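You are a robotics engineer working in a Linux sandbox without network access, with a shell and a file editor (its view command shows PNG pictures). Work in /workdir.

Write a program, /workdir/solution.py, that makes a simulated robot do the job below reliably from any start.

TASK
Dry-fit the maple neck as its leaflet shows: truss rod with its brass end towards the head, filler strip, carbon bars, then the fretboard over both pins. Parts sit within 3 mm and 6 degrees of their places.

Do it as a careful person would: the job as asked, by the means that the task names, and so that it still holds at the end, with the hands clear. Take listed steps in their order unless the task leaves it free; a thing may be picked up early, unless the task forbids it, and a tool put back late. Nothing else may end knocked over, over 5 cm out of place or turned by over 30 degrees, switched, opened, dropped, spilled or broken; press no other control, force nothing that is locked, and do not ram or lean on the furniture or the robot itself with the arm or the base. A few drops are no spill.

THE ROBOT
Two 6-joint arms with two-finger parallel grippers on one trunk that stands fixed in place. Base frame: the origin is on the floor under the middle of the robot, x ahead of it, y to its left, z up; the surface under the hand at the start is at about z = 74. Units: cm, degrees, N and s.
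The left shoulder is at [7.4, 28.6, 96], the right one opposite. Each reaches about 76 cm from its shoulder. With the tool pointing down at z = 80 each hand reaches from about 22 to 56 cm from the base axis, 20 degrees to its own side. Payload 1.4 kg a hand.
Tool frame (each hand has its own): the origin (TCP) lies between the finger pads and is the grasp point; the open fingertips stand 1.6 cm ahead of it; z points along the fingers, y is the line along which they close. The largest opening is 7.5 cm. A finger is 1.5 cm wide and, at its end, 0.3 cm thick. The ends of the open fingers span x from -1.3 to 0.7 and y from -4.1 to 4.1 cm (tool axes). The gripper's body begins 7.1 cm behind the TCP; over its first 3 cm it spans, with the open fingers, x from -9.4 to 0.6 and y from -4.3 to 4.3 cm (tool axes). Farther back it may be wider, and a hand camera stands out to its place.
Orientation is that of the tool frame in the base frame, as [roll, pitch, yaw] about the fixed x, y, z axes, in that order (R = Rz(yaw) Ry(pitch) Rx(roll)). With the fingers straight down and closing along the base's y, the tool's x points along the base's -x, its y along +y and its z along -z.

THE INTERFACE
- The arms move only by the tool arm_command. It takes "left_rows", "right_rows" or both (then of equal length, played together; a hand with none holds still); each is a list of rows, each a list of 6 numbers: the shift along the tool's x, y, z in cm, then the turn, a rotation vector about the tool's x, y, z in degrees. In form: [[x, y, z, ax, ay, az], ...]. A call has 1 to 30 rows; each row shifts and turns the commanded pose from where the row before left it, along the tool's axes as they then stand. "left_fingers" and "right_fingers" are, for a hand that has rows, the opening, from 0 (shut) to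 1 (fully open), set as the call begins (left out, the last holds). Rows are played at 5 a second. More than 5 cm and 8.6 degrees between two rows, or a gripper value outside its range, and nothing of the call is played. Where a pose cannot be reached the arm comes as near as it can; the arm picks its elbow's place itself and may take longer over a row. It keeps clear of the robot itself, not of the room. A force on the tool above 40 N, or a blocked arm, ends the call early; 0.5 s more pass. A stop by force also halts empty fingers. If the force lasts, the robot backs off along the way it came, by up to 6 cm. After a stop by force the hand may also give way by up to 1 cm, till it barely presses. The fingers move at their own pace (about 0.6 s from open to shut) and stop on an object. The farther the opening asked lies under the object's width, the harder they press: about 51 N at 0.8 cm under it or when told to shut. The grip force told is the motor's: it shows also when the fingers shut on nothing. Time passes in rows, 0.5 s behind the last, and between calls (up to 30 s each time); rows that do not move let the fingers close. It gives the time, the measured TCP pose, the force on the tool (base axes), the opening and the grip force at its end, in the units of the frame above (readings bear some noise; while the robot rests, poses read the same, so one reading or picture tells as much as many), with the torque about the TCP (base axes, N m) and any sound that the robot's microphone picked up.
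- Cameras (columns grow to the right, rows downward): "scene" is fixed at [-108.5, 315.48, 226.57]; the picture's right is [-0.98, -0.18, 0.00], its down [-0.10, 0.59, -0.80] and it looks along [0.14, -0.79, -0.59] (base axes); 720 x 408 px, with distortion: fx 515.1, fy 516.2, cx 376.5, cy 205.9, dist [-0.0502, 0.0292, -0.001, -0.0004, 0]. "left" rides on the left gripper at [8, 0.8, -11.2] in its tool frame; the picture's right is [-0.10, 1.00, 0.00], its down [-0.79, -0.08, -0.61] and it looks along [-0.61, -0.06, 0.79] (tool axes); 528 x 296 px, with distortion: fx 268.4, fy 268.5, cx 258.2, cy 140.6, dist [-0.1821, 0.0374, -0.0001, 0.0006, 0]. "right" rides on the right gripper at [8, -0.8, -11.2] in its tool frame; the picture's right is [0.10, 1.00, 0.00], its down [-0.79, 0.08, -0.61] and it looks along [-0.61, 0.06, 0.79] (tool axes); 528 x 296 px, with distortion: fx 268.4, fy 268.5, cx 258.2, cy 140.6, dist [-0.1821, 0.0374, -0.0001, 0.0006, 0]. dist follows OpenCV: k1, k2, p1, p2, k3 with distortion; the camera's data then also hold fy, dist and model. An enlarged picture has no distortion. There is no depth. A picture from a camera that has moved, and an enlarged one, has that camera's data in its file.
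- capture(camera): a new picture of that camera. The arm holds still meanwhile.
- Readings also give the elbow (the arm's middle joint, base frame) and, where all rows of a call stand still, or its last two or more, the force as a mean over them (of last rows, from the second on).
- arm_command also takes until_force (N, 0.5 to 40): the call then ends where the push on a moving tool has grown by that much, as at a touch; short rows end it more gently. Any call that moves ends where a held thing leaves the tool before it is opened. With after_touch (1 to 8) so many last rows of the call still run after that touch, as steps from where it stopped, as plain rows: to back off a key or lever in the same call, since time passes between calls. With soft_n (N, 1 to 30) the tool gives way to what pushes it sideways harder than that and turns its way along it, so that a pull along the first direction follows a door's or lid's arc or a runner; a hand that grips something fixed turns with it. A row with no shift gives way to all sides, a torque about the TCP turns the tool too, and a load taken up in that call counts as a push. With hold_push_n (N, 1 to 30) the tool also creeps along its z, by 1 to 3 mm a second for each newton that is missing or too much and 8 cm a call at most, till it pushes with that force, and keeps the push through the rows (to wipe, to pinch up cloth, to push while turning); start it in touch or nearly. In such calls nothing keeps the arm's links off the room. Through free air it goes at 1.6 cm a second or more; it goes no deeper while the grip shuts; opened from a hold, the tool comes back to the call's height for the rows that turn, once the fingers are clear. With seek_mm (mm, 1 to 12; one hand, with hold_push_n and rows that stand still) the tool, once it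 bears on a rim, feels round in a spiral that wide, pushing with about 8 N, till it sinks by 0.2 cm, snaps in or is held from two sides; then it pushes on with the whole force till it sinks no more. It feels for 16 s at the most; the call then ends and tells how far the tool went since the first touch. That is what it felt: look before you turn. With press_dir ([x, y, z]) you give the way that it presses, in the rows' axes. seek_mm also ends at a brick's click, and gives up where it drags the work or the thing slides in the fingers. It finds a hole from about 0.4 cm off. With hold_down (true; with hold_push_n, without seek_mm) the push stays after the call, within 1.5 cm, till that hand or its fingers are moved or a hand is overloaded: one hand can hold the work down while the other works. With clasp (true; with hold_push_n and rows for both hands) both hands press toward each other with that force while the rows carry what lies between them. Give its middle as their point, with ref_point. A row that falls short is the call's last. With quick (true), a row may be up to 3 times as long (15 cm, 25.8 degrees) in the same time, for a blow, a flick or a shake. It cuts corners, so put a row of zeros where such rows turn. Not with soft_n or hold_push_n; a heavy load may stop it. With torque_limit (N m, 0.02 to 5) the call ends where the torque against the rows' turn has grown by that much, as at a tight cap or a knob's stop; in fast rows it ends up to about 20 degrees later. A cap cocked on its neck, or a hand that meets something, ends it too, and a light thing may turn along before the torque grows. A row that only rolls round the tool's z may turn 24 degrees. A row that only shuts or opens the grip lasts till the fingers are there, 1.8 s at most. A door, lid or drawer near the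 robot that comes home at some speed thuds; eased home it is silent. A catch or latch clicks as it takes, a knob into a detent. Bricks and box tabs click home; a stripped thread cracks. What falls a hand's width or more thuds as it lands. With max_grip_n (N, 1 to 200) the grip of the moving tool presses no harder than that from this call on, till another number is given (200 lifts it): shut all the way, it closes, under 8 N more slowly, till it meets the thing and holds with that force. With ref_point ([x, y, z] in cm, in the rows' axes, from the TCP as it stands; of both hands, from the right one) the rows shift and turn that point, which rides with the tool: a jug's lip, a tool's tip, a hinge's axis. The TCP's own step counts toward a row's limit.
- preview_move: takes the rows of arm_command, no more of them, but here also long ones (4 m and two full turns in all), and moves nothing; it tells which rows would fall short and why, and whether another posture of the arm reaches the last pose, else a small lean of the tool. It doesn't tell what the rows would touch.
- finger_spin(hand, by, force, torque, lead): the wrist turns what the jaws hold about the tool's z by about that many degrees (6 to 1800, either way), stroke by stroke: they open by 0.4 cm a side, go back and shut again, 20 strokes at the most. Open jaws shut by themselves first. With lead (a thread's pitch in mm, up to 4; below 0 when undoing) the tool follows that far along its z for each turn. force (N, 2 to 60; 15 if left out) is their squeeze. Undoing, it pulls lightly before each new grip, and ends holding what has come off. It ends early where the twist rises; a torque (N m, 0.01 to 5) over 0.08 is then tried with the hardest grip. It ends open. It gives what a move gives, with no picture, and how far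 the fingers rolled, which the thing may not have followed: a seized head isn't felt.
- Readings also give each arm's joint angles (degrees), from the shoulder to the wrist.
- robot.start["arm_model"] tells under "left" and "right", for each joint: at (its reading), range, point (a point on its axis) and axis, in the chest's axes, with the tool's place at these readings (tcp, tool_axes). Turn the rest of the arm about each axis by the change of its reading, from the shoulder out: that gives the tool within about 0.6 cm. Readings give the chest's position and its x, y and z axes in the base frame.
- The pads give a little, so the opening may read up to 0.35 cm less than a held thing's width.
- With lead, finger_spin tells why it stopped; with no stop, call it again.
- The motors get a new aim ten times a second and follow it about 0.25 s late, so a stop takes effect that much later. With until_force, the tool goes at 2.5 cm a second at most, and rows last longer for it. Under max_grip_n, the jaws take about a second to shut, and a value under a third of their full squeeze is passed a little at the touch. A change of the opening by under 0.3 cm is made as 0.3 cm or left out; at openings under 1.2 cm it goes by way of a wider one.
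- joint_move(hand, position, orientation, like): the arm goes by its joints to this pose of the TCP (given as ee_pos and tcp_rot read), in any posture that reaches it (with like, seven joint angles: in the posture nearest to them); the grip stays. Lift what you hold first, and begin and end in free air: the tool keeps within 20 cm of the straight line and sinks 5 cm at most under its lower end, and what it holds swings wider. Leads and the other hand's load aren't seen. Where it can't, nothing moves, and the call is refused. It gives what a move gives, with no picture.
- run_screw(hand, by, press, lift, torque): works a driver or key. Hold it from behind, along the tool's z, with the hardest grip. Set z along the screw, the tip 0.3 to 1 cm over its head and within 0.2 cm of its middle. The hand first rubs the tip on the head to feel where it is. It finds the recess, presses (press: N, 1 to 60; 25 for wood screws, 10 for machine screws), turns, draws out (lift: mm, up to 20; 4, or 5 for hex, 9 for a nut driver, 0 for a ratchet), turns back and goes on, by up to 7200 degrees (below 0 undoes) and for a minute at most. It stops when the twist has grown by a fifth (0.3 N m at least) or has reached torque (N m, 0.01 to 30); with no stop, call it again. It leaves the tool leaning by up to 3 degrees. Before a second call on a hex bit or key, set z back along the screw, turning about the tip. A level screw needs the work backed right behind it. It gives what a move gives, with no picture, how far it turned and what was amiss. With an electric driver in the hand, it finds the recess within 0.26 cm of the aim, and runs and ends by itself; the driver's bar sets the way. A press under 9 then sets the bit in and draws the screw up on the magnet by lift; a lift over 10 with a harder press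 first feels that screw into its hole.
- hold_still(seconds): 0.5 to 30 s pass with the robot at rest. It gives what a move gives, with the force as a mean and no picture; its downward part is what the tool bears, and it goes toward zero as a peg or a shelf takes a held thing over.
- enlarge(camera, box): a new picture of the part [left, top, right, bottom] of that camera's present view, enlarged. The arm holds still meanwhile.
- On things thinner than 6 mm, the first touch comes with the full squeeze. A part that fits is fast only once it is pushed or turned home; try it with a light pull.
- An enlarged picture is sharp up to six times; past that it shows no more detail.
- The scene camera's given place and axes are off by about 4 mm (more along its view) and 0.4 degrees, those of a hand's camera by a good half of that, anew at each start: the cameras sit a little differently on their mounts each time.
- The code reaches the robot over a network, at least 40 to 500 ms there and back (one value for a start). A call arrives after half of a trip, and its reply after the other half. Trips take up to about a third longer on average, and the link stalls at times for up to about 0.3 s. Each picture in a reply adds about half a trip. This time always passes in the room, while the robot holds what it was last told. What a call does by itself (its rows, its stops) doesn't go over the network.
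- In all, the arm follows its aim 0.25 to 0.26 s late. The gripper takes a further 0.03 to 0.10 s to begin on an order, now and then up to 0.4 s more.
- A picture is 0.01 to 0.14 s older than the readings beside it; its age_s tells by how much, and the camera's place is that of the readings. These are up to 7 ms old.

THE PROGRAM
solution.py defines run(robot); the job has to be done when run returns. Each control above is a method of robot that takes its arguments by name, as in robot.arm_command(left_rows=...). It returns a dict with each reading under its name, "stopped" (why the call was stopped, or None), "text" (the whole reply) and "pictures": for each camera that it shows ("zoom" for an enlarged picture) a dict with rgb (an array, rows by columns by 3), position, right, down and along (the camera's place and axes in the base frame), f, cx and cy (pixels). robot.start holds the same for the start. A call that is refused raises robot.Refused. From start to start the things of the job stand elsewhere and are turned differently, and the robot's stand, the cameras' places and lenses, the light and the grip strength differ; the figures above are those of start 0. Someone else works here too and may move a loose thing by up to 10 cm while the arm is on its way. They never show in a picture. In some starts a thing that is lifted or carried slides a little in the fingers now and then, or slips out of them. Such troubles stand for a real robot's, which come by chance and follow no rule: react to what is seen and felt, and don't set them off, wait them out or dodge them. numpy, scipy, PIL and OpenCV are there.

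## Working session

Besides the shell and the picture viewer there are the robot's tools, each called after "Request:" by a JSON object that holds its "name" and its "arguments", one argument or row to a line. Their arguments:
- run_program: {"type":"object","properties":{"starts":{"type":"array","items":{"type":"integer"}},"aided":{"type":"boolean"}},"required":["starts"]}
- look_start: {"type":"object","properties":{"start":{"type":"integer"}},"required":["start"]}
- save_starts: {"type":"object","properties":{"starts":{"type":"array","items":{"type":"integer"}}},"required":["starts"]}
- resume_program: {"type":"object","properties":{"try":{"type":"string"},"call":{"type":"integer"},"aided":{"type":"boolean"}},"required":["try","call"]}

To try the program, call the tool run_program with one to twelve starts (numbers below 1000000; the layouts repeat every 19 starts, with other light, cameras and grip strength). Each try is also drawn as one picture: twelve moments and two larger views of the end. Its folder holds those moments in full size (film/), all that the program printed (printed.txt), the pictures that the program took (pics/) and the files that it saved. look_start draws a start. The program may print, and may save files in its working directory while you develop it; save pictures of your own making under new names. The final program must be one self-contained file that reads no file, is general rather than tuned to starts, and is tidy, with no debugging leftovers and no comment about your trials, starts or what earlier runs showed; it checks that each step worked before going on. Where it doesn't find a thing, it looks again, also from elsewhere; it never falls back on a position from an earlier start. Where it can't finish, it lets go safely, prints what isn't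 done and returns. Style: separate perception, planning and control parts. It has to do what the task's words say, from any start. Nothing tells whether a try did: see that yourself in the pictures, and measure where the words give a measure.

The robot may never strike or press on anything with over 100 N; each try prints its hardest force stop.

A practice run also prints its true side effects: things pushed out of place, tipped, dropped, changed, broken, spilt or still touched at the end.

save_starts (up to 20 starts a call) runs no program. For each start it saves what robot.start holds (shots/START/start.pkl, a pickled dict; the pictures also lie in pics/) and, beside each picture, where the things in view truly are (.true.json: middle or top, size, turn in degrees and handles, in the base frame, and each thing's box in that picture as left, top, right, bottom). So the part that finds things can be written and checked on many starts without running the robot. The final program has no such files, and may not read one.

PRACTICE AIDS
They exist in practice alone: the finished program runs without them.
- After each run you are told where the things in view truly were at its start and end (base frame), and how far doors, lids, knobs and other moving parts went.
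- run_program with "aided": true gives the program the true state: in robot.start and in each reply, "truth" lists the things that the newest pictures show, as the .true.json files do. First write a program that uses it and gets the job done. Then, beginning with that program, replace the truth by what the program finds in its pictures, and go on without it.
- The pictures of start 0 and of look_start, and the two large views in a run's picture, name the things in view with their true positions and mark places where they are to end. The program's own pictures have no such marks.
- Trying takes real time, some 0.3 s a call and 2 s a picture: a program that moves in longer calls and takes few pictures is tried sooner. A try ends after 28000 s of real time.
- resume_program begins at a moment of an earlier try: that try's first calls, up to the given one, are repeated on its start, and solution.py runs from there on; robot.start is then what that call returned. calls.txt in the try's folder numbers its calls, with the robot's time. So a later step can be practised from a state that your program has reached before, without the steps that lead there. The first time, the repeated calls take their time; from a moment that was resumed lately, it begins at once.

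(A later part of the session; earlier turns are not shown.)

```bash
cd /workdir && cat dev/c6_plan.py dev/c7_control.py
```

```text
# ======================================================================================
# Planning: postures, routes, viewpoints and grips
# ======================================================================================

def other(hand):
    return HANDS[hand == "left"]


def grid(*ranges):
    return [values.ravel() for values in np.meshgrid(*ranges, indexing="ij")]


class Planner:
    def __init__(self, belief, neck):
        self.belief, self.neck = belief, neck

    # ---- postures

    def posture(self, hand, tool):
        """The posture at which the tool truly has this pose; NaN where it is out of reach."""
        chain = self.belief.arms[hand].chain
        joints = true = chain.inverse(tool)
        for _ in range(2):
            joints = joints + true - self.belief.true_joints(hand, joints)
        usable = (chain.room(joints).min(axis=-1) > 0) & (true[..., 2] > chain.low[2] - rad(5))
        return np.where(usable[..., None], joints, np.nan)

    def strain(self, hand, joints):
        """A cost that rises near the joints' limits and near the trunk; infinite for postures that cannot be used."""
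        chain = self.belief.arms[hand].chain
        gap = np.nan_to_num(self.trunk_gap(chain.balls(joints)), nan=-1)
        cost = np.exp(-chain.room(joints) / rad([8, 8, 10, 5, 8, 5])).sum(axis=-1) + np.exp(-gap)
        return np.where(gap > -0.5, cost, np.inf)

    def parked(self, hand):
        return self.posture(hand, frame((28, 28 if hand == "left" else -28, 97), pointing_down(0)))

    def out_of_the_way(self, hand, others):
        """Postures high up at the arm's own side, the best first, that leave room for the other arm at any of its."""
        x, y, z, facing, lean = grid((18, 23, 28), (22, 28, 34, 40), (97, 103), rad([-30, 0, 30]), rad([0, 25]))
        joints = self.posture(hand, pose_of(pointing_down(facing, lean), np.c_[x, y if hand == "left" else -y, z]))
        joints = joints[np.isfinite(self.strain(hand, joints))]
        joints = joints[self.room_gap(self.balls(hand, joints)) > 0]
        cost = self.strain(hand, joints) + 3 * np.exp(-self.arm_gap(hand, joints, others) / 2)
        return joints[np.argsort(cost + np.abs(joints - self.parked(hand)).max(axis=1))]

    def small_step(self, hand, points, shift, tolerance, wrist_only=False):
        """Joint turns that shift a held part's end (x, y, z) and its middle (y, z), given in the neck's axes.

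        Each turn errs by a share of itself. The shoulder and the elbow also stick and jump, most when they turn back,
        so they take part only where the other joints alone would do worse. The part's roll is left nearly free.
        """
        arm = self.belief.arms[hand]
        twists, axes = arm.chain.twists(self.belief.true_joints(hand)), self.belief.pose(self.neck)[:3, :3].T
        at_end, at_middle = (axes @ (twists[:3] - skew(point) @ twists[3:]) for point in points)
        rates = np.r_[at_end, at_middle[1:], axes[:1] @ twists[3:]] / np.r_[tolerance, rad(2.5)][:, None]
        wanted, effect = np.r_[np.divide(shift, tolerance), np.zeros(7)], np.linalg.norm(rates, axis=0)
        options = []
        for sticky in ([(0, 0)] if wrist_only else itertools.product((0, 1), repeat=2)):
            system = np.r_[rates * np.r_[1, sticky, 1, 1, 1], np.diag(0.08 * effect)]
            turns = np.linalg.lstsq(system, wanted, rcond=None)[0]
            jumps = (effect * rad(np.where(turns * arm.side < 0, 0.3, 0.15)))[1:3] * sticky
            options.append((np.sum((system @ turns - wanted) ** 2) + jumps @ jumps, turns))
        return min(options, key=lambda option: option[0])[1]

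    # ---- room

    def balls(self, hand, joints=None):
        """Spheres round the arm and what it holds."""
        chain, true = self.belief.arms[hand].chain, self.belief.true_joints(hand, joints)
        balls = [chain.balls(true)]
        for body in self.belief.bodies:
            if body.holder == hand:
                centres = apply(chain.forward(true) @ self.belief.local(body), body.axis())
                balls.append(np.concatenate([centres, np.full_like(centres[..., :1], 1 + body.width / 2)], axis=-1))
        return np.concatenate(balls, axis=-2)

    def arm_gap(self, hand, joints, others):
        """The spare room between this arm at each posture and the other arm at any of its.

        It has to be there both truly and by the readings, which the robot's own guard goes by.
        """
        arms = self.belief.arms
        return np.minimum(clearance(self.balls(hand, joints), self.balls(other(hand), others)) - 0.7,
                          clearance(arms[hand].chain.balls(joints), arms[other(hand)].chain.balls(others)) - 2.7)

    @staticmethod
    def trunk_gap(balls):
        return np.min([solid.distance(balls[..., 8:, :3]) - balls[..., 8:, 3] for solid in TRUNK], axis=(0, -1))

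    def outward(self):
        """The sign of the neck's y on the side away from the robot."""
        return -np.sign(inverse(self.belief.pose(self.neck))[1, 3])

    def room_gap(self, balls):
        """How far the spheres stay above the things, and short of the leaflet and of the room beyond the head."""
        if self.neck.anchor is None:
            return (balls[..., 2] - balls[..., 3]).min(axis=-1) - TABLE_Z - 10
        x, y, z = np.moveaxis(apply(inverse(self.belief.pose(self.neck)), balls[..., 6:, :3]), -1, 0)
        return (np.minimum(np.minimum(z - 3.5, 14 - self.outward() * y), 39 - x) - balls[..., 6:, 3]).min(axis=-1)

    def route(self, hand, goal):
        """Postures that lead to the goal clear of the other arm, the trunk and the room; None if there are none."""
        here, chain = self.belief.joints(hand), self.belief.arms[hand].chain
        tools = chain.forward(self.belief.true_joints(hand, np.array([here, goal])))
        ups = list(self.posture(hand, frame((-4, 0, 6)) @ tools))
        ways = [[], ups[:1], ups[1:], ups]
        if any(body.holder == hand for body in self.belief.bodies):  # a long part turns round high up, in the open
            places = apply(self.belief.pose(self.neck), [(x, self.outward() * y, 16) for y in (-8, -4, -12) for x in (0, -8, 8)])
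            ways += [list(self.posture(hand, pose_of(tools[:, :3, :3], place))) for place in places]
        else:
            ways += [[self.parked(hand)], [ups[0], self.parked(hand), ups[1]]]
        for way in ways:
            way = np.array([here, *way, goal])
            if np.isnan(way).any():
                continue
            joints = np.linspace(way[:-1], way[1:], 14, axis=1).reshape(-1, 6)
            balls, arm_gaps = self.balls(hand, joints), self.arm_gap(hand, joints, self.belief.joints(other(hand)))
            gaps = np.array([self.trunk_gap(balls), self.trunk_gap(chain.balls(joints)), self.room_gap(balls)])
            if (arm_gaps.min() > min(0, arm_gaps[0] - 0.3)
                    and (gaps.min(axis=1) > np.minimum(0, np.minimum(gaps[:, 0], gaps[:, -1]) - 0.7)).all()):
                return list(way[1:])
        return None

    # ---- viewpoints

    def viewpoints(self, hand, targets, bearings, others, distance, elevation):
        """Postures, the best first, whose camera looks at the first target past the other arm at any of its postures."""
        far, high, around, aside, tilt = grid(distance * np.array([1, 1.15, 1.35, 1.6, 1.9]), rad(np.arange(25, 76, 10)),
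                                              rad(np.arange(0, 360, 15)), rad([-24, -12, 0, 12, 24]), rad([12, 20]))
        off = np.abs((around[:, None] - bearings + np.pi) % (2 * np.pi) - np.pi).min(axis=1)
        cost = 2 * (far / distance - 1) + np.abs(high - rad(elevation)) / rad(30) + (off / rad(50)) ** 2 + np.abs(aside)
        eyes = targets[0] + far[:, None] * np.c_[np.cos(high) * np.cos(around), np.cos(high) * np.sin(around), np.sin(high)]
        turns = pointing_down(around + np.pi + aside, np.arctan(np.cos(aside) / np.tan(high)) - tilt)
        joints = self.posture(hand, pose_of(turns, eyes - turns @ self.belief.mount(hand)[:3, 3]))
        cost += self.strain(hand, joints) + np.abs(np.nan_to_num(joints) - self.belief.joints(hand)).max(axis=1) / 8
        best = np.argsort(cost)[:min(np.isfinite(cost).sum(), 1500)]
        avoid = self.balls(other(hand), others)[..., :21, :]
        sights = [np.linspace(eyes[best], target, 10, axis=1)[:, :-1] for target in targets]
        blocked = np.array([clearance(np.dstack([sight, 0 * sight[..., :1]]), avoid) < -1 for sight in sights])
        blocked |= [BEAM.blocks(target, eyes[best], 1) for target in targets]
        gap = self.arm_gap(hand, joints[best], others)
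        cost = cost[best] + 0.5 * blocked.sum(axis=0) + np.exp(1 - gap)
        good = (self.room_gap(self.balls(hand, joints[best])) > 0) & (gap > 1) & ~blocked[0]
        return joints[best[good]][np.argsort(cost[good])]

    # ---- grips

    @staticmethod
    def grips(part, x, facing, lean, roll):
        """Tool poses in the part's frame, at which the higher fingertip reaches this deep below the part's top."""
        turns = pointing_down(facing, lean, roll)
        tip = turns @ [np.mean(TIP_X), 0, TIP_Z]
        corner = np.abs(turns[:, 2, 0]) * np.ptp(TIP_X) / 2
        tip_z = corner - part.depth - part.width / 2 * np.abs(np.tan(roll))
        pad = tip - turns[:, :, 2] * ((tip_z + part.depth / 2) / turns[:, 2, 2])[:, None]
        return pose_of(turns, np.c_[x - pad[:, 0], -pad[:, 1], tip_z - tip[:, 2]])

    def choose_grip(self, part):
        """The hand and grip that take the part with most ease, and can set it on its seat if any can.

        The board may lie beyond the reach of a square grip, so askew ones count too, at a price.
        """
        slants = (np.arange(-6, 6.1, 2), np.arange(-15, 16, 3), np.arange(-10.5, 11, 3.5)) if part.kind == "board" else ([0],) * 3
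        facing, lean, shift, yaw, roll = grid((0, np.pi), rad(np.arange(-30, 35, 4)), slants[0], rad(slants[1]), rad(slants[2]))
        grips = self.grips(part, part.balance + shift, facing + yaw, lean, roll)
        price = (lean / rad(30)) ** 2 + np.abs(shift) / 1.2 + np.abs(yaw) / rad(2.5) + np.abs(roll) / rad(2.5)
        seat, best = self.belief.pose(self.neck) @ frame((*part.seat[:2], 1)), (np.inf, None, None)
        for hand in HANDS:
            # An arm that reaches along the neck has the least fine control over a part's place along it.
            along = unit((seat[:3, 3] - self.belief.arms[hand].chain.points[0]) * [1, 1, 0]) @ seat[:3, 0]
            cost = price + along ** 4 + self.strain(hand, self.posture(hand, self.belief.pose(part) @ grips))
            for index in np.argsort(cost)[:min(np.isfinite(cost).sum(), 60)]:
                tools = [raised(pose, height) @ grips[index] for pose, height in ((seat, -1), (seat, 4), (self.belief.pose(part), 3))]
                later = np.minimum(self.strain(hand, self.posture(hand, np.array(tools))), (10, 10, 3)).sum() / 2
                best = min(best, (cost[index] + later, hand, grips[index]), key=lambda item: item[0])
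        return best[1:]

    def over(self, hand, tool, height):
        """A posture about this far over a tool pose, drawn in toward the shoulder if need be."""
        inward = unit((self.belief.arms[hand].chain.points[0] - tool[:3, 3]) * [1, 1, 0])
        joints = self.posture(hand, pose_of(np.eye(3), height * Z_AXIS + np.arange(0, 3, 0.15)[:, None] * inward) @ tool)
        return joints[np.argmax(np.isfinite(joints[:, 0]))]


# ======================================================================================
# Control: moving the arms and taking pictures
# ======================================================================================

class Trouble(Exception):
    """A step did not work."""


class Driver:
    LAG = rad([0.26, 0.8, 0.42, 0.4, 0.58, 0.5])      # how far friction keeps each motor behind its command
    RUN_UP = rad([0.7, 1.0, 1.0, -1.0, 0.8, 0.8])     # a joint that always arrives this way always lags alike

    def __init__(self, robot, belief, planner):
        self.robot, self.belief, self.planner = robot, belief, planner
        self.command = {hand: belief.arms[hand].motors for hand in HANDS}
        self.goal = dict(self.command)
        self.droop = {hand: np.zeros(6) for hand in HANDS}

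    # ---- rows

    def play(self, hand, commands, **options):
        """Sends one row for each of these commanded postures."""
        for first in range(0, len(commands), 30):
            postures = np.array([self.command[hand], *commands[first:first + 30]])
            poses = self.belief.arms[hand].chain.forward(postures)
            steps = inverse(poses[:-1]) @ poses[1:]
            rows = np.c_[steps[:, :3, 3], np.degrees(turn_of(steps))].tolist()
            reply = self.robot.arm_command(**{hand + "_rows": rows}, **options)
            self.belief.read(reply)
            self.command[hand] = postures[-1]
            if reply["stopped"] or "out of reach" in reply["text"]:
                self.rebase(hand, reply)
                raise Trouble(f"the {hand} arm did not finish a move: {reply['stopped'] or 'out of reach'}")
        return reply

    def rebase(self, hand, reply):
        """After a move that was cut short, the command is set to where the arm is."""
        arm = self.belief.arms[hand]
        self.command[hand] = self.goal[hand] = arm.motors
        self.droop[hand], arm.side = np.zeros((2, 6))
        self.belief.shake(hand, 0, 2)
        try:
            self.belief.read(self.robot.joint_move(hand=hand, position=reply[hand + "_ee_pos"],
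                                                   orientation=reply[hand + "_tcp_rot"], like=reply[hand + "_joint angles"]))
        except self.robot.Refused:
            pass

    def follow(self, hand, postures, speed, opening=None, give=rad(2.2)):
        """Goes through the postures at about this speed (cm/s), leading each joint by its lag and its slack."""
        if np.isnan(postures).any():
            raise Trouble(f"the {hand} arm cannot reach far enough")
        arm = self.belief.arms[hand]
        commands = [self.command[hand]]
        for goal in postures:
            way = goal - self.goal[hand]
            arm.side = np.where(np.abs(way) > rad(0.04), np.sign(way), arm.side)
            start, end = commands[-1], goal + self.droop[hand] + (self.LAG + self.belief.state[arm.slack]) * arm.side
            poses = arm.chain.forward(np.linspace(start, end, 9))
            steps = inverse(poses[:-1]) @ poses[1:]
            length = 8 * np.linalg.norm([steps[:, :3, 3], 30 * turn_of(steps)], axis=2).max()
            count = 2 + int(5 * length / speed)
            commands += list(start + np.outer(1 - np.cos(np.pi * np.arange(1, count + 1) / count), end - start) / 2)
            self.goal[hand] = goal
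        options = {} if opening is None else {hand + "_fingers": opening / FULL_GAP}
        reply = self.play(hand, commands[1:] + commands[-1:], **options)
        if (np.abs(self.goal[hand] - arm.motors) > give + self.LAG).any():
            self.rebase(hand, reply)
            raise Trouble(f"the {hand} arm was held back")

    def fingers(self, hand, opening):
        self.play(hand, [self.command[hand]] * 3, **{hand + "_fingers": opening / FULL_GAP})

    # ---- moves

    def travel(self, hand, joints, opening=None):
        """A move through free air; the other arm first gets out of the way if it has to."""
        route = self.planner.route(hand, joints)
        if route is None and not any(body.holder == other(hand) for body in self.belief.bodies):
            self.make_way(other(hand), np.linspace(self.belief.joints(hand), joints, 6)[2:])
            route = self.planner.route(hand, joints)
        if route is None:
            raise Trouble(f"the {hand} arm has no free way")
        self.follow(hand, route, 14, opening)

    def travel_to_any(self, hand, postures):
        """Goes to the first of these postures to which the way is free, and tells whether there was one."""
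        for joints in postures[:25]:
            route = self.planner.route(hand, joints)
            if route is not None:
                self.follow(hand, route, 14, FULL_GAP)
                return True
        return False

    def make_way(self, hand, others):
        self.travel_to_any(hand, self.planner.out_of_the_way(hand, others))

    def approach(self, hand, joints, opening=None):
        """A precise move through free air, by way of a run-up. What is left of the error is made up the next time."""
        self.follow(hand, [joints - self.RUN_UP, joints], 4, opening)
        self.droop[hand] += 0.5 * np.clip(joints - self.belief.joints(hand), -rad(1), rad(1))

    def lift(self, hand, height, opening=None):
        tool = self.belief.tool(hand)
        self.follow(hand, [self.planner.over(hand, tool, height)], 4, opening)

    def lift_part(self, part, height):
        """Lifts a held part; one that lies under the trunk's beam is first drawn out from there."""
        hand, points = part.holder, apply(self.belief.pose(part), part.axis())
        tool, ahead = self.belief.tool(hand), BEAM_FRONT + 2.5 - points[:, 0].min()
        if ahead > 0 and points[:, 2].min() < BEAM.corners[:, 2].min():
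            shifts = [(0, 0, 1.8), (ahead, 0, 2.2), (ahead, 0, height)]
            self.follow(hand, [self.planner.over(hand, frame(shift) @ tool, 0) for shift in shifts], 4)
        else:
            self.lift(hand, height)

    def step_by(self, hand, turns):
        """Goes through small joint turns, each counted from the last goal. The arm may touch things meanwhile."""
        self.follow(hand, self.goal[hand] + np.array(turns), 2.5, give=rad(4))

    # ---- pictures

    def capture(self, hand):
        return self.belief.take(hand, self.robot.capture(camera=hand)["pictures"][hand])

    def enlarge(self, hand, points):
        """A picture of the part of the view that holds these points; None if none of them is in view."""
        whole = self.belief.arms[hand].lens
        pixels = whole.project(apply(inverse(self.belief.camera(hand)), points))
        pixels = pixels[whole.contains(pixels)]
        if not len(pixels):
            return None
        low, high = pixels.min(axis=0), pixels.max(axis=0)
        size = whole.size * np.clip(((high - low + 12) / whole.size).max(), 1 / 5, 0.9)
        corner = np.clip((low + high - size) / 2, 0, whole.size - size)
        reply = self.robot.enlarge(camera=hand, box=[int(value) for value in (*corner, *(corner + size))])
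        return self.belief.take(hand, reply["pictures"]["zoom"])
```

```bash
cd /workdir && cat dev/c8_survey.py
```

```text
# ======================================================================================
# Looking round: where the neck and the parts are
# ======================================================================================

class Scout:
    def __init__(self, belief, planner, driver, neck):
        self.belief, self.planner, self.driver, self.neck = belief, planner, driver, neck

    def look(self, hand, bodies=(), at=None):
        """Takes a picture, enlarged round the points at if given, and fits the neck and these bodies in it."""
        picture = self.driver.capture(hand) if at is None else self.driver.enlarge(hand, at)
        if picture is None:
            return [None] * len(bodies)
        if self.belief.observe(hand, self.neck, 0.75) == ABSENT:
            self.belief.shake(hand, 0.5, 3)
            self.belief.observe(hand, self.neck, 0.75)
        return [None if body.fitted else self.belief.observe(hand, body, 0.6) for body in bodies]

    def find_neck(self):
        """Finds the neck in a picture from high up, and with it the first measure of each arm's errors."""
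        tips = {hand: [self.belief.match(hand, self.belief.arms[hand].tips)] for hand in HANDS}
        for lean, facing in ((22, 0), (22, 35), (22, -35), (8, 0), (35, 0)):
            for hand, side in (("left", 1), ("right", -1)):
                joints = self.planner.posture(hand, frame((31, 15 * side, 101), pointing_down(rad(facing), rad(lean))))
                self.driver.travel_to_any(hand, [joints])
                for enlarged in (True, False):
                    if enlarged:
                        self.driver.enlarge(hand, apply(self.belief.tool(hand), self.belief.arms[hand].tips.shape.points))
                    else:
                        self.driver.capture(hand)
                    tips[hand].append(self.belief.match(hand, self.belief.arms[hand].tips))
            if self.spot_neck():
                break
        else:
            raise Trouble("the neck was not found")
        for hand in HANDS:
            best = max(filter(None, tips[hand]), key=lambda samples: samples.weights.sum())
            self.belief.absorb(hand, self.belief.arms[hand].tips, best)

    def spot_neck(self):
        guesses = []
        for hand in HANDS:
            view = TopView(TABLE_Z + NECK_HEIGHT)
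            view.add(self.belief.arms[hand].picture, self.belief.camera(hand), self.belief.hider(hand))
            for pose in candidates(view, "neck"):
                for turned, along in itertools.product((pose, reversed_pose(pose)), np.arange(-12, 13, 3)):
                    guess = turned @ frame(along * X_AXIS)
                    seen = inverse(self.belief.camera(hand)) @ guess
                    doubt = np.diag(np.r_[1.2, 0.15, 1.2, rad([3, 3, 1])] ** 2)
                    fit, samples = fit_shape(self.belief.arms[hand].picture, self.neck.shape, seen, doubt,
                                             self.belief.hider(hand))
                    if samples is not None and samples.quality > 0.8:
                        guesses.append((samples.evidence, hand, guess, samples))
        if not guesses:
            return False
        _, hand, guess, samples = max(guesses, key=lambda item: item[0])
        self.belief.put(self.neck, guess, (5, 3, 0.03, 0.02, 0.02, 6))
        self.belief.absorb(hand, self.neck, samples)
        return self.belief.observe(other(hand), self.neck, 0.8) != ABSENT

    def survey(self, outward, turn):
        """A view from above of the table this far outward of the neck, from two places."""
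        view, neck = TopView(TABLE_Z + REST_HEIGHT + 0.6), self.belief.pose(self.neck)
        sign = self.planner.outward()
        stretches = [apply(neck, [(x, sign * outward, -1.5) for x in xs]) for xs in ((-8, -18, 2), (14, 24, 4))]
        for first, targets in zip(HANDS, sorted(stretches, key=lambda points: -points[0, 1])):
            for hand in (first, other(first)):
                postures = self.planner.viewpoints(hand, targets, [heading(neck) - sign * np.pi / 2 + turn],
                                                   self.belief.joints(other(hand)), 34, 65)
                if self.driver.travel_to_any(hand, postures):
                    self.look(hand)
                    view.add(self.belief.arms[hand].picture, self.belief.camera(hand), self.belief.hider(hand))
                    break
        return view

    def identify(self, view, part):
        """Takes the candidate in the view that the last pictures bear out best, if any."""
        neck, rated = self.belief.pose(self.neck), []
        taken = [neck @ frame(y * Y_AXIS) for y in (-4.5, -3, -1.5, 0, 1.5, 3, 4.5)]
        taken += [self.belief.pose(body) for body in self.belief.bodies if body is not part and body.anchor is not None]
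        doubt = (0.6, 0.3, 0.03, 0.5, 0.05, 1.0)
        for pose in candidates(view, part.kind, neck[:3, 0]):
            if not any(overlap(pose, pose_taken, part.length) for pose_taken in taken):
                pose[2, 3] = TABLE_Z + REST_HEIGHT + part.height
                self.belief.put(part, pose, doubt)
                matches = filter(None, (self.belief.match(hand, part) for hand in HANDS))
                rated.append((sum(samples.evidence for samples in matches), pose))
        part.anchor = None
        say('candidates', [(round(score, 1), pose[:2, 3].round(1)) for score, pose in rated])
        if rated:
            self.belief.put(part, max(rated, key=lambda item: item[0])[1], doubt)
            if not any([self.belief.observe(hand, part, 0.6) for hand in HANDS]):
                part.anchor = None
        return part.anchor is not None

    def find(self, part, skip):
        """Looks for the part, from several places if need be; so many of these places come last."""
        usual = 11 if part.kind == "board" else -16
        for outward, turn in np.roll([(usual, 0), (usual + 6, 25), (usual - 6, -25), (0, 0)], -skip, axis=0):
            if self.identify(self.survey(outward, rad(turn)), part):
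                return
        raise Trouble(f"the {part.name} was not found")

    def shows_brass(self, hand, rod, end):
        """Whether the hand's last picture shows brass beyond the steel at this end of the rod."""
        picture = self.belief.arms[hand].picture
        points = [(SLEEVE_X + end * (NUT_X - SLEEVE_X + x), 0, -0.45) for x in (-0.5, -0.25, 0, 0.25, 0.5)]
        seen = inverse(self.belief.camera(hand)) @ self.belief.pose(rod)
        pixels = picture.project(apply(seen, np.add.outer([-2.5, 0, 2.5], np.zeros((5, 1))) * Y_AXIS + points))
        yellow = np.median(np.log(picture.colours(pixels) + 10) @ YELLOWER, axis=1)
        say('brass', end, yellow)
        return yellow[1] > yellow[[0, 2]].min() + 0.3

    def lies_flush(self, hand, strip):
        """Whether the hand's last picture shows both rims of the strip's channel: a strip that stands out hides one."""
        samples = self.belief.match(hand, self.neck)
        if samples is None:
            return True
        aside = samples.shape.points[samples.index, 1] - strip.seat[1]
        rims = [samples.matched(samples.long & (np.abs(side * aside - 0.33) < 0.1)) for side in (-1, 1)]
        say('rims', rims)
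        return not any(rim < 0.6 for rim in rims)
```

```bash
cd /workdir && cat dev/c9_job.py
```

```text
# ======================================================================================
# The job: one hand works on a part while the other hand's camera watches one of its ends
# ======================================================================================

class Handling:
    def __init__(self, scout, part, hand):
        self.scout, self.belief, self.planner, self.driver = scout, scout.belief, scout.planner, scout.driver
        self.neck, self.part, self.hand, self.watcher = scout.neck, part, hand, other(hand)
        self.end = 1  # the sign of the part's x at the watched end

    def face(self, pose):
        """Chooses the end that the watcher can reach best when the part has this pose."""
        shoulder = self.belief.arms[self.watcher].chain.points[0]
        self.end = int(np.sign(apply(inverse(pose), shoulder + 20 * X_AXIS)[0]))

    def post(self, hand, pose, end, others):
        """Brings this hand's camera to where it sees one end of the part aslant."""
        targets = apply(pose, end * (self.part.length / 2 - np.array([[3], [11]])) * X_AXIS)
        bearings = heading(pose) + (end < 0) * np.pi + rad([70, -70])
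        elevation = 50 if self.part.kind == "board" else 40
        return self.driver.travel_to_any(hand, self.planner.viewpoints(hand, targets, bearings, others, 23, elevation))

    def watch(self, hand, end, span):
        """An enlarged picture of one end of the part."""
        points = [(end * (self.part.length / 2 - x), y, 0) for x in np.linspace(-2.5, span, 8) for y in (-3.2, 3.2)]
        return self.scout.look(hand, [self.part], apply(self.belief.pose(self.part), points))[0]

    def peek(self):
        """An enlarged picture of the part at the fingers, from the working hand."""
        tool = inverse(self.belief.pose(self.part)) @ self.belief.tool(self.hand)
        points = [(tool[0, 3] + np.sign(tool[0, 0]) * x, y, 0) for x in (0, 2, 4, 5.5) for y in (-3.6, 3.6)]
        return self.scout.look(self.hand, [self.part], apply(self.belief.pose(self.part), points))[0]

    def look_closely(self):
        """Measures the part with both cameras, first widely, then closely; tells whether it was there."""
        verdicts = [self.scout.look(hand, [self.part])[0] for hand in (self.watcher, self.hand)]
        verdicts.append(self.watch(self.watcher, self.end, 8))
        say('see', verdicts)
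        return any(verdicts) and verdicts[-1] in (WHOLE, None)

    def check_hold(self):
        if not self.belief.in_fingers(self.hand, self.part):
            raise Trouble(f"the {self.part.name} is not in the fingers")


class Pick(Handling):
    def run(self, grip):
        belief, planner, driver, part, hand = self.belief, self.planner, self.driver, self.part, self.hand
        over = planner.over(hand, belief.pose(part) @ grip, 6)
        driver.travel(hand, over, FULL_GAP)
        self.face(belief.pose(part))
        self.post(self.watcher, belief.pose(part), self.end,
                  np.array([over, planner.over(hand, belief.pose(part) @ grip, 0)]))
        belief.loosen(part, (0.3, 0.1, 0.02, 0.3, 0.03, 0.3))
        if not self.look_closely():
            part.anchor = None
            raise Trouble(f"the {part.name} is no longer where it was")
        if part.kind == "rod" and self.scout.shows_brass(self.watcher, part, self.end) != (self.end > 0):
            belief.put(part, belief.pose(part) @ turned_about(SLEEVE_X * X_AXIS, rotation(np.pi * Z_AXIS)), (0.3, 0.2, 0.03, 0.5, 0.05, 0.5))
            raise Trouble("the truss rod lies the other way round")
        self.reach_down(grip)
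        driver.fingers(hand, 0)
        say('gap', belief.arms[hand].gap)
        self.check_hold()
        self.take_hold()
        self.peek()
        driver.lift_part(part, 6)
        self.check_hold()
        belief.loosen(part, (0.1, 0.02, 0.05, 0.5, 1.0, 0.3))
        self.peek()
        self.look_closely()
        error = belief.local(part) @ grip
        tell(part.name, 'in hand', belief.arms[hand].gap, (inverse(belief.local(part)) @ inverse(grip))[:3, 3], np.degrees(turn_of(error)))

    def reach_down(self, grip):
        """Brings the open fingers to either side of the part."""
        belief, part, hand = self.belief, self.part, self.hand
        opening = min(part.width + 1.9, FULL_GAP) if part.kind != "board" else FULL_GAP
        for height in (1.5, 0, 0, 0, 0, 0):
            self.driver.approach(hand, self.planner.over(hand, belief.pose(part) @ grip, height), opening)
            if not self.peek():
                part.anchor = None
                raise Trouble(f"the {part.name} is no longer where it was")
            tip = apply(inverse(belief.pose(part)) @ belief.tool(hand), TIP_Z * Z_AXIS)
            miss = np.abs(tip - apply(grip, TIP_Z * Z_AXIS))
            say('grasp miss', tip - apply(grip, TIP_Z * Z_AXIS))
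            if (miss < (0.5, 0.2, 0.15 * part.height)).all():
                return
        if (miss > (1.0, 0.4, 0.2)).any():
            raise Trouble(f"the fingers did not get to the {part.name}")

    def take_hold(self):
        """The part now rides with the hand; a strip is squared up between the pads."""
        belief, part = self.belief, self.part
        belief.hand_over(part, self.hand)
        belief.loosen(part, (0.08, 0.3, 0.06, 4, 0.3, 2))
        if part.kind != "board":
            closing = belief.local(part)[1]  # the tool's y in the part's axes, and the part's offset along it
            rates = np.zeros((3, len(belief.state)))
            rates[:, part.slot] = np.eye(6)[[1, 3, 5]]
            surprise = np.sign(closing[1]) * np.array([-closing[3], closing[2], -closing[0]])
            belief.learn(rates, surprise, (0.03, rad(1.0), rad(0.3)))


class Placing(Handling):
    """Sets a held part down on the neck aslant, one end first. It is steered by that end and by its middle."""

    # How closely the leading end (x, y, z) and the middle (y, z) have to follow a step.
    ENTERING = (0.3, 0.06, 0.2, 0.1, 0.8)
    POISED = (0.06, 0.08, 0.2, 0.08, 0.3)
    SINKING = (0.1, 0.1, 0.15, 0.1, 0.1)
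    ZIGZAG = np.array([1, -1, 1, -1, 1, -1, 0.5, 0])

    def __init__(self, scout, part):
        super().__init__(scout, part, part.holder)
        self.face(self.belief.pose(self.neck))
        self.lead = self.end if part.kind in ("bar", "board") else -1  # the middle channel has a wall at the heel only
        ends = (PINS if part.kind == "board" else part.axis(2))[::-self.lead]
        self.marks = np.array([ends[0], ends.mean(axis=0), ends[1]]) - part.height * Z_AXIS

    def standing(self):
        """For the underside's leading end, middle and other end: the offset from its place, and the height over the neck."""
        pose = inverse(self.belief.pose(self.neck)) @ self.belief.pose(self.part)
        return apply(pose, self.marks) - (self.marks + self.part.seat) * (1, 1, 0)

    def off(self, where):
        """The shift that is still needed to get to where: the leading end's x, y, z and the middle's y, z."""
        return where - self.standing().ravel()[[0, 1, 2, 4, 5]]

    def slanted(self, where):
        """The part's pose when it has got to where."""
        x, _, end, y, middle = where
        shift, pitch = (*self.part.seat[:2] + (x, y), middle), (middle - end) / self.marks[0, 0]
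        return self.belief.pose(self.neck) @ frame(shift, pitch * Y_AXIS) @ frame(self.part.height * Z_AXIS)

    def posture_for(self, where, height=0):
        return self.planner.over(self.hand, self.slanted(where) @ inverse(self.belief.local(self.part)), height)

    def tips_below(self):
        """How far the lowest fingertip reaches below the part's underside."""
        half = self.belief.arms[self.hand].gap / 2
        tips = apply(inverse(self.belief.local(self.part)), [(x, y, TIP_Z) for x in TIP_X for y in (-half, half)])
        return -tips[:, 2].min() - self.part.height

    def measure(self):
        self.check_hold()
        verdicts = [self.peek(), self.watch(self.watcher, self.end, 14)]
        if ABSENT in verdicts:
            self.belief.loosen(self.part, (0.8, 0.05, 0.2, 1, 3, 0.5))
            self.look_closely()
            verdicts = [self.peek(), self.watch(self.watcher, self.end, 14)]
        tell(caller(), ''.join('-' if v is None else 'nsW'[v] for v in verdicts), self.standing().ravel())
        if not any(verdicts):
            raise Trouble(f"the {self.part.name} does not show in the fingers")

    def carry(self, where):
        """Brings the part over its place, and the watcher beside it."""
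        dipped = np.subtract(where, (0, 0, 1.5, 0, 0))
        postures = np.array([self.posture_for(where, 3.5), self.posture_for(where), self.posture_for(dipped)])
        self.driver.travel(self.hand, postures[0])
        self.check_hold()
        self.post(self.watcher, self.slanted(where), self.end, postures)
        self.belief.loosen(self.part, (0.3, 0.02, 0.05, 0.5, 1.0, 0.2))
        self.look_closely()

    def hover(self, where):
        for _ in range(4):
            self.driver.approach(self.hand, self.posture_for(where))
            self.measure()
            if (np.abs(self.off(where)) < (0.35, 0.35, 0.45, 0.25, 0.35)).all():
                break

    def steer(self, shift, tolerance, sways=np.zeros((1, 5))):
        """Shifts the leading end and the middle by so much, with these sways on the way."""
        points = apply(self.belief.pose(self.part), self.marks[:2])
        onward = self.planner.small_step(self.hand, points, shift, tolerance)
        aside = [self.planner.small_step(self.hand, points, sway, tolerance, True) for sway in sways]
        self.driver.step_by(self.hand, np.outer(np.linspace(0, 1, len(sways) + 1)[1:], onward) + aside)
        self.belief.loosen(self.part, (0.08, 0.01, 0.04, 0.3, 0.4, 0.1))
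        self.measure()

    def settle(self, where, tolerance, within):
        """Steers toward where till the part is within so much of it, and tells whether it got there."""
        for _ in range(4):
            if (np.abs(self.off(where)) < within).all():
                break
            self.steer(self.off(where), tolerance)
        return (np.abs(self.off(where)) < within).all()

    def withdraw(self):
        self.driver.lift(self.hand, 2.5)
        self.belief.loosen(self.part, (0.1, 0.01, 0.05, 0.3, 1.0, 0.1))
        self.measure()

    def let_go(self):
        self.belief.hand_over(self.part, None)
        self.driver.fingers(self.hand, min(self.belief.arms[self.hand].gap + 0.9 + 0.2 * self.part.width, FULL_GAP))
        self.driver.lift(self.hand, 6)
        self.driver.fingers(self.hand, FULL_GAP)


class StripPlacing(Placing):
    def run(self):
        """Tells whether the strip now lies in its channel."""
        where = np.array([-0.45 * self.lead, 0, 0.65, 0, 1.0])
        self.carry(where)
        for width in (0.2, 0.3, 0.4):
            self.hover(where)
            if self.enter(where, width) and self.sink():
                self.let_go()
                return self.check()
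            self.withdraw()
        raise Trouble(f"the {self.part.name} did not go into its channel")

    def enter(self, where, width):
        """Dips the leading end into the channel, short of the channel's end. Swaying, it finds the gap."""
        self.settle(where - (0, 0, 0.3, 0, 0), self.ENTERING, (0.45, 0.12, 0.4, 0.15, 1))
        self.steer(self.off(where - (0, 0, 1.15, 0, 0.3)), self.ENTERING, np.outer(self.ZIGZAG, (0, width, 0, 0, 0)))
        return self.standing()[0, 2] < -0.25

    def sink(self):
        """Slides the strip to its place and lowers it till the fingertips stand on the neck.

        The rod and the bars fill their channels, so they are kept against the leading end's wall.
        """
        deepest, walled = self.tips_below(), self.part.kind != "filler"
        x, depth = (0.35 * self.lead, -0.65) if walled else (0, -0.42)
        for _ in range(4):
            self.steer(self.off((x, 0, depth, 0, deepest + 0.5)) * (1, 0, 1, 1, 1), self.POISED)
            (along, _, end), (_, _, middle), _ = self.standing()
            if end > -0.1:
                return False
            if (self.lead * along > 0 if walled else abs(along) < 0.09) and middle < deepest + 0.9:
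                break
        for _ in range(3):
            self.steer(self.off((x, 0, depth, 0, deepest - 0.25)) * (1, 0, 1, 1, 1), self.SINKING)
            (along, _, end), (_, _, middle), (_, _, far) = self.standing()
            if end > -0.1 or (not walled and abs(along) > 0.19):
                return False
            if middle < -0.1 and far < (-0.1 if walled else 0.3):
                return True
        return False

    def check(self):
        """Looks at both ends of the strip that has been let go."""
        pose = self.belief.pose(self.neck) @ frame(self.part.seat)
        self.part.fitted = True
        self.belief.put(self.part, pose, (0.1, 0.03, 0.03, 1, 0.1, 0.1))
        self.watch(self.watcher, self.end, 6)
        flush = [self.scout.lies_flush(self.watcher, self.part)]
        if self.post(self.hand, pose, -self.end, self.belief.joints(self.watcher)):
            self.scout.look(self.hand)
            self.watch(self.hand, -self.end, 6)
            flush.append(self.scout.lies_flush(self.hand, self.part))
        tell('flush', flush)
        return True


class BoardPlacing(Placing):
    ON_PIN = PIN_HEIGHT - 0.25  # an end that is lower than this has its pin in its hole

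    def run(self):
        """Tells whether the board now lies on the neck with both pins in its holes."""
        if self.tips_below() > 0.15:
            self.set_down()
            return self.check()
        where = np.array([0, 0, PIN_HEIGHT + 0.55, 0, PIN_HEIGHT + 0.8])
        self.carry(where)
        for width in (0.12, 0.18, 0.12, 0.25):
            self.hover(where)
            if self.first_pin(where, width) and self.second_pin():
                self.let_go()
                return self.check()
            self.withdraw()
        raise Trouble("the fretboard did not go over its pins")

    def first_pin(self, where, width):
        """Lowers the leading end on its pin, circling till the hole finds it."""
        self.settle(where - (0, 0, 0.3, 0, 0), (0.05, 0.05, 0.2, 0.1, 0.6), (0.08, 0.08, 0.25, 0.2, 1))
        angles = np.arange(12) * np.pi / 2
        sways = np.r_[width * np.c_[np.sin(angles), np.cos(angles), np.zeros((12, 3))], np.zeros((1, 5))]
        self.steer(self.off((0, 0, 0, 0, where[4] - 0.3)), (0.06, 0.06, 0.15, 0.15, 0.6), sways)
        return self.standing()[0, 2] < self.ON_PIN

    def second_pin(self):
        """Swings the board about the first pin while its other end comes down."""
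        self.settle((0, 0, 0.1, 0, 0.7), self.POISED, (1, 1, 1, 0.08, 0.4))
        for width in (0.12, 0.2):
            if self.standing()[0, 2] > self.ON_PIN:
                break
            self.steer(self.off((0, 0, -0.1, 0, -0.15)) * (0, 0, 1, 1, 1), self.SINKING, np.outer(self.ZIGZAG, (0, 0, 0, width, 0)))
            if self.standing()[:, 2].max() < self.ON_PIN:
                return True
        return False

    def set_down(self):
        """Lays the board on the neck beside its place, on one pin and overhanging, to be gripped anew."""
        y = -0.5 * self.planner.outward()
        x = 2.2 * np.sign(PINS[np.argmax(y * PINS[:, 1]), 0])
        self.carry((x, y, 1.6, y, 1.6))
        self.hover((x, y, 1.6, y, 1.6))
        for _ in range(3):
            self.steer(self.off((x, y, 0.1, y, 0.1)), self.SINKING)
            if self.standing()[1, 2] < PIN_HEIGHT:
                break
        self.let_go()

    def check(self):
        self.belief.loosen(self.part, (0.1, 0.1, 0.2, 2, 0.5, 0.3))
        seen = self.look_closely()
        if self.post(self.hand, self.belief.pose(self.part), -self.end, self.belief.joints(self.watcher)):
            self.scout.look(self.hand, [self.part])
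            self.watch(self.hand, -self.end, 8)
        tell('left', seen, self.standing().ravel())
        return seen and np.abs(self.standing()).max() < 0.25


class Fitter:
    ATTEMPTS = 6

    def __init__(self, robot):
        self.neck = Body("neck", "neck", neck_shape())
        filler, bar = (40.6, 0.6, 0.6), (37.0, 0.5, 0.95)
        self.parts = [
            Body("truss rod", "rod", rod_shape(), (43.3, 0.62, 0.95), (1.2, 0, -0.65), 0.42),
            Body("filler strip", "filler", strip_shape(*filler), filler, (-0.08, 0, -0.05), 0.3),
            Body("first carbon bar", "bar", strip_shape(*bar), bar, (0, SIDE_CHANNEL_Y, -0.05), 0.42),
            Body("second carbon bar", "bar", strip_shape(*bar), bar, (0, -SIDE_CHANNEL_Y, -0.05), 0.42),
            Body("fretboard", "board", board_shape(), (NECK_LENGTH, 5.25, 0.6), (0, 0, 0.6), 0.52, -0.95)]
        self.belief = Belief(robot.start, [self.neck, *self.parts])
        self.planner = Planner(self.belief, self.neck)
        self.driver = Driver(robot, self.belief, self.planner)
        self.scout = Scout(self.belief, self.planner, self.driver, self.neck)

    def fetch(self, part, attempt):
        if part.anchor is None:
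            self.scout.find(part, attempt)
        hand, grip = self.planner.choose_grip(part)
        if hand is None:
            part.anchor = None
            raise Trouble(f"the {part.name} is out of reach")
        tell(part.name, hand, self.belief.pose(part)[:3, 3], 'grip', grip[:3, 3], np.degrees(turn_of(grip @ inverse(frame(turn=pointing_down(np.pi * (grip[0, 0] > 0)))))))
        Pick(self.scout, part, hand).run(grip)

    def recover(self, part):
        """After a trouble the hands get clear of the things. A part that has left the fingers has to be found anew."""
        if part.holder and not self.belief.in_fingers(part.holder, part):
            part.holder = part.anchor = None
        for hand in HANDS:
            if self.belief.tool(hand)[2, 3] < TABLE_Z + NECK_HEIGHT + 5:
                with contextlib.suppress(Trouble):
                    if part.holder == hand:
                        self.driver.lift_part(part, 4)
                    else:
                        self.driver.fingers(hand, min(self.belief.arms[hand].gap + 1.2, FULL_GAP))
                        self.driver.lift(hand, 6)

    def fit(self, part):
        for attempt in range(self.ATTEMPTS):
            try:
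                if part.holder is None:
                    self.fetch(part, attempt)
                if (BoardPlacing if part.kind == "board" else StripPlacing)(self.scout, part).run():
                    return
            except Trouble as trouble:
                tell('TROUBLE', trouble)
                self.recover(part)
        raise Trouble(f"the {part.name} could not be fitted")

    def run(self):
        self.scout.find_neck()
        for part in self.parts:
            self.fit(part)
        for hand in HANDS:
            self.driver.make_way(hand, self.belief.joints(other(hand)))
```

```bash
cd /workdir && cat dev/harness.py dev/build.py dev/ed.py dev/sh.py dev/tx.py dev/tr.py dev/jc.py dev/sol_stub.py solution.py; cat /tmp/r.py; ls shots | head -30
```

```text
import pickle,time,os,sys,traceback
import numpy as np, cv2
import core
from core import *
from dbg import *
np.set_printoptions(suppress=True,linewidth=170,precision=2)
class Rec:
    def __init__(s,robot): s.r=robot; s.start=robot.start; s.Refused=robot.Refused; s.log=[]; s.clock=0
    def __getattr__(s,n):
        def f(**k):
            r=getattr(s.r,n)(**k); s.clock=r.get('clock',s.clock); e=dict(r)
            if 'pictures' in e: e['pictures']={c:{**p,'rgb':cv2.imencode('.png',np.asarray(p['rgb']))[1]} for c,p in e['pictures'].items()}
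            s.log.append((n,k,e)); s.last=r
            if r.get('sound') or (n=='arm_command' and any(w in r['text'] for w in('sound','short','thud'))): print('   TEXT',[l for l in r['text'].split('\n') if any(w in l for w in('sound','short','thud'))])
            return r
        return f
    def save(s): pickle.dump((dict(s.start),s.log),open('rec.pkl','wb'))
def load(path):
    st,log=pickle.load(open(path,'rb'))
    for n,k,e in log:
        for p in e.get('pictures',{}).values(): p['rgb']=cv2.imdecode(p['rgb'],1)
    return st,log
class Replay:
    def __init__(s,path): s.start,s.log=load(path); s.i=0; s.Refused=ValueError; s.clock=0
    def __getattr__(s,n):
        def f(**k):
            if s.i>=len(s.log): raise SystemExit('replay over')
            m,kk,e=s.log[s.i]; s.i+=1
            if m!=n: raise SystemExit(f'replay diverged at {s.i}: {m} vs {n}')
            s.clock=e.get('clock',s.clock); s.last=e; return e
        return f
    def save(s): pass
class Dbg: n=0; cur=None; robot=None; dir='dbg'
def flush():
    c=Dbg.cur
    if c: cv2.imwrite(f'{Dbg.dir}/{c["n"]:03d}.jpg',overlay(c['p'],c['S'],1,c['t'])); print('   pic',c['t']+c['x'])
    Dbg.cur=None
def say(*a): flush(); print('[%5.1f]'%Dbg.robot.clock,*a,flush=True)
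def tell(*a): say(*a); print('[%5.1f]'%Dbg.robot.clock,*a,file=Dbg.out)
def caller():
    f=sys._getframe(2); n=[]
    while f and f.f_code.co_name not in('run','fit'): n.append(f.f_code.co_name); f=f.f_back
    return '/'.join(x for x in n[::-1] if x!='steer')
def install(robot,d='dbg'):
    Dbg.robot=robot; Dbg.dir=d; os.makedirs(d,exist_ok=True); core.say=say; core.tell=tell; core.caller=caller
    take,match,absorb,follow=Belief.take,Belief.match,Belief.absorb,Driver.follow
    def t(s,h,data):
        flush(); p=take(s,h,data); Dbg.n+=1; Dbg.cur=dict(n=Dbg.n,p=p,S=[],t=f'{Dbg.n} {h[0]} z{p.focal[0]/268:.1f}',x=''); return p
    def m(s,h,b,*a,**k):
        r=match(s,h,b,*a,**k); c=Dbg.cur
        if c and r is not None and r.picture is c['p'] and len(c['S'])<8: c['S'].append(r); c['t']+=f' {b.kind[:4]} {r.count}/{r.quality:.2f}'+(f'/{r.end_quality:.2f}' if r.end_quality>=0 and b.kind!='neck' else '')
        return r
    def ab(s,h,b,sm):
        T0=s.relative(h,b)[0]; tool=inverse(T0)@inverse(s.mount(h)); absorb(s,h,b,sm); d=inverse(T0)@s.relative(h,b)[0]
        q=np.zeros(3) if b.holder else tool[:3,3]; e=apply(d,q)-q; w=np.degrees(turn_of(d))
        if Dbg.cur and (abs(e).max()>.12 or abs(w).max()>.35): Dbg.cur['x']+=f' |{b.name.split()[-1][:4]} {e} {w}'
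    def fo(s,h,P,speed,*a,**k):
        flush(); q0=s.belief.joints(h)
        try: return follow(s,h,P,speed,*a,**k)
        finally:
            A=s.belief.arms[h]; q=s.belief.joints(h); e=A.chain.forward(q)[:3,3]-A.chain.forward(np.array(P[-1]))[:3,3]
            if hasattr(robot,'last'): print(f'   go {h[0]} {robot.clock:.0f}s #{len(robot.log)}',A.told[:3,3].round(1),'dq',np.degrees(P[-1]-q0).round(1),'eq',np.degrees(q-P[-1]).round(1),'e',e,'F',robot.last.get(h+'_ft_force'),'gap',A.gap)
    Belief.take,Belief.match,Belief.absorb,Driver.follow=t,m,ab,fo
def main(robot,fn,d='dbg'):
    r=robot if isinstance(robot,Replay) else Rec(robot); install(r,d); t=time.time(); Dbg.out=sys.stdout
    if not isinstance(robot,Replay): sys.stdout=open('log.txt','w')
    try: fn(r)
    except BaseException as e: say(traceback.format_exc()); tb=traceback.extract_tb(e.__traceback__); tell('EXC',repr(e),[(f.name,f.lineno) for f in tb[-6:]])
    flush(); r.save(); sys.stdout.flush(); sys.stdout=Dbg.out; print('real',round(time.time()-t),'sim',r.clock,'at',time.strftime('%H:%M:%S'))
import glob,sys
src=''.join(open(f).read() for f in sorted(glob.glob('/workdir/dev/c[0-9]*_*.py')))
open('/workdir/dev/core.py','w').write(src)
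def sub(f,*pairs):
    p='/workdir/dev/'+f; s=open(p).read()
    for a,b in zip(pairs[::2],pairs[1::2]):
        assert s.count(a)==1,(f,a,s.count(a)); s=s.replace(a,b)
    open(p,'w').write(s)
def between(f,a,b,new):
    p='/workdir/dev/'+f; s=open(p).read(); assert s.count(a)==1,(f,a,s.count(a)); i=s.index(a); j=s.index(b,i+1) if b else len(s)
    open(p,'w').write(s[:i]+new+s[j:])
import sys,cv2; sys.path.insert(0,'/workdir/dev')
from dbg import sheet
d=sys.argv[1]; d=d if d.startswith('v/') else f'runs/{d}/dbg'
ns=[]
for a in sys.argv[2:]:
    if '-' in a: x,y=a.split('-'); ns+=list(range(int(x),int(y)+1))
    else: ns.append(int(a))
ims=[cv2.imread(f'/workdir/{d}/{n:03d}.jpg') for n in ns]
sheet([i for i in ims if i is not None],2 if len(ns)<=4 else 3,'/workdir/v/s.png')
import sys,pickle,re
st,log=pickle.load(open(f'/workdir/runs/{sys.argv[1]}/rec.pkl','rb'))
for i,(n,k,e) in enumerate(log):
    if n in('capture','enlarge'): continue
    t=[l for l in e['text'].split('\n') if not re.match(r'(left|right)_\w+( angles)?:|chest|clock',l)]
    if len(sys.argv)>2 and str(i) in sys.argv[2:]: print(i,e['text'],{a:b for a,b in e.items() if a not in('text','pictures','truth')})
    elif any(t): print(i,e['clock'],' | '.join(t)[:400])
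import sys,pickle
st,log=pickle.load(open(f'/workdir/runs/{sys.argv[1]}/rec.pkl','rb'))
last={}
for i,(n,k,e) in enumerate(log):
    for t in e.get('truth',[]):
        nm=t['name']
        if not any(w in nm for w in sys.argv[2:]): continue
        key=(tuple(t['centre']),t['yaw'],t['tilt'],tuple(t['foot_top_z']))
        if key not in last.setdefault(nm,[])[-3:]: print(i+1,e.get('clock'),nm,*key)
        last[nm].append(key)
import sys,pickle; sys.path.insert(0,'/workdir/dev')
import numpy as np
from core import *
np.set_printoptions(suppress=True,linewidth=200,precision=2,sign=' ',floatmode='fixed')
st,log=pickle.load(open(f'/workdir/runs/{sys.argv[1]}/rec.pkl','rb'))
h=sys.argv[2]; ch=Chain(st,h); q=rad(st[h+'_joint angles'])[Chain.MOVING]; C=ch.forward(q); qc=q
lo,hi=int(sys.argv[3]),int(sys.argv[4])
for i,(n,k,e) in enumerate(log):
    if n=='arm_command' and h+'_rows' in k:
        for r in k[h+'_rows']: C=C@frame(r[:3],rad(r[3:]))
        c=ch.inverse(C); m=rad(e[h+'_joint angles'])[Chain.MOVING]
        if lo<=i+1<=hi: print(i+1,len(k[h+'_rows']),'m',np.degrees(m).round(0).astype(int),'dc',np.degrees(c-qc),'dm',np.degrees(m-q),'m-c',np.degrees(m-c))
        q,qc=m,c
import sys; sys.path.insert(0,'/workdir/dev')
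from harness import *
def job(robot):
    Fitter(robot).run()
def run(robot): main(robot,job)
if __name__=='__main__': main(Replay(sys.argv[1]+'/rec.pkl'),job,'/workdir/v/dbg')
import sys; sys.path.insert(0,'/workdir/dev')
from harness import *
def job(robot):
    F=Fitter(robot); F.parts=F.parts[3:]; F.run()
def run(robot): main(robot,job)
if __name__=='__main__': main(Replay(sys.argv[1]+'/rec.pkl'),job,'/workdir/v/dbg')
import sys; sys.path.insert(0,'/workdir/dev')
from harness import *
import io,contextlib
r=Replay('/workdir/runs/014_start2/rec.pkl'); 
Dbg.out=io.StringIO(); G=[]
fs=core.fit_shape
def f2(p,sh,pose,spread,h):
    a,s=fs(p,sh,pose,spread,h)
    if s is not None and sh.finest<1: G.append((s,a,pose))
    return a,s
core.fit_shape=f2
with contextlib.redirect_stdout(io.StringIO()):
    install(r,'/workdir/v/dbg'); F=Fitter(r); F.scout.find_neck()
for i,(s,a,p) in enumerate(G):
    if s.quality>0.8: print(i,id(s.picture)%1000,s.count,'%.2f %.2f %.1f'%(s.quality,s.end_quality,s.evidence),a[:3,3],(inverse(p)@a)[:3,3],np.degrees(turn_of(inverse(p)@a)))
best=sorted(G[:-1],key=lambda g:-g[0].evidence)[:3]+G[-1:]
ims=[overlay(g[0].picture,[g[0]],1.5,'') for g in best]
cv2.imwrite('/workdir/v/s.png',np.vstack([np.hstack(ims[i:i+2]) for i in range(0,len(ims),2)]))
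0
1
10
11
12
13
14
15
16
17
18
2
3
4
5
6
7
8
9
```

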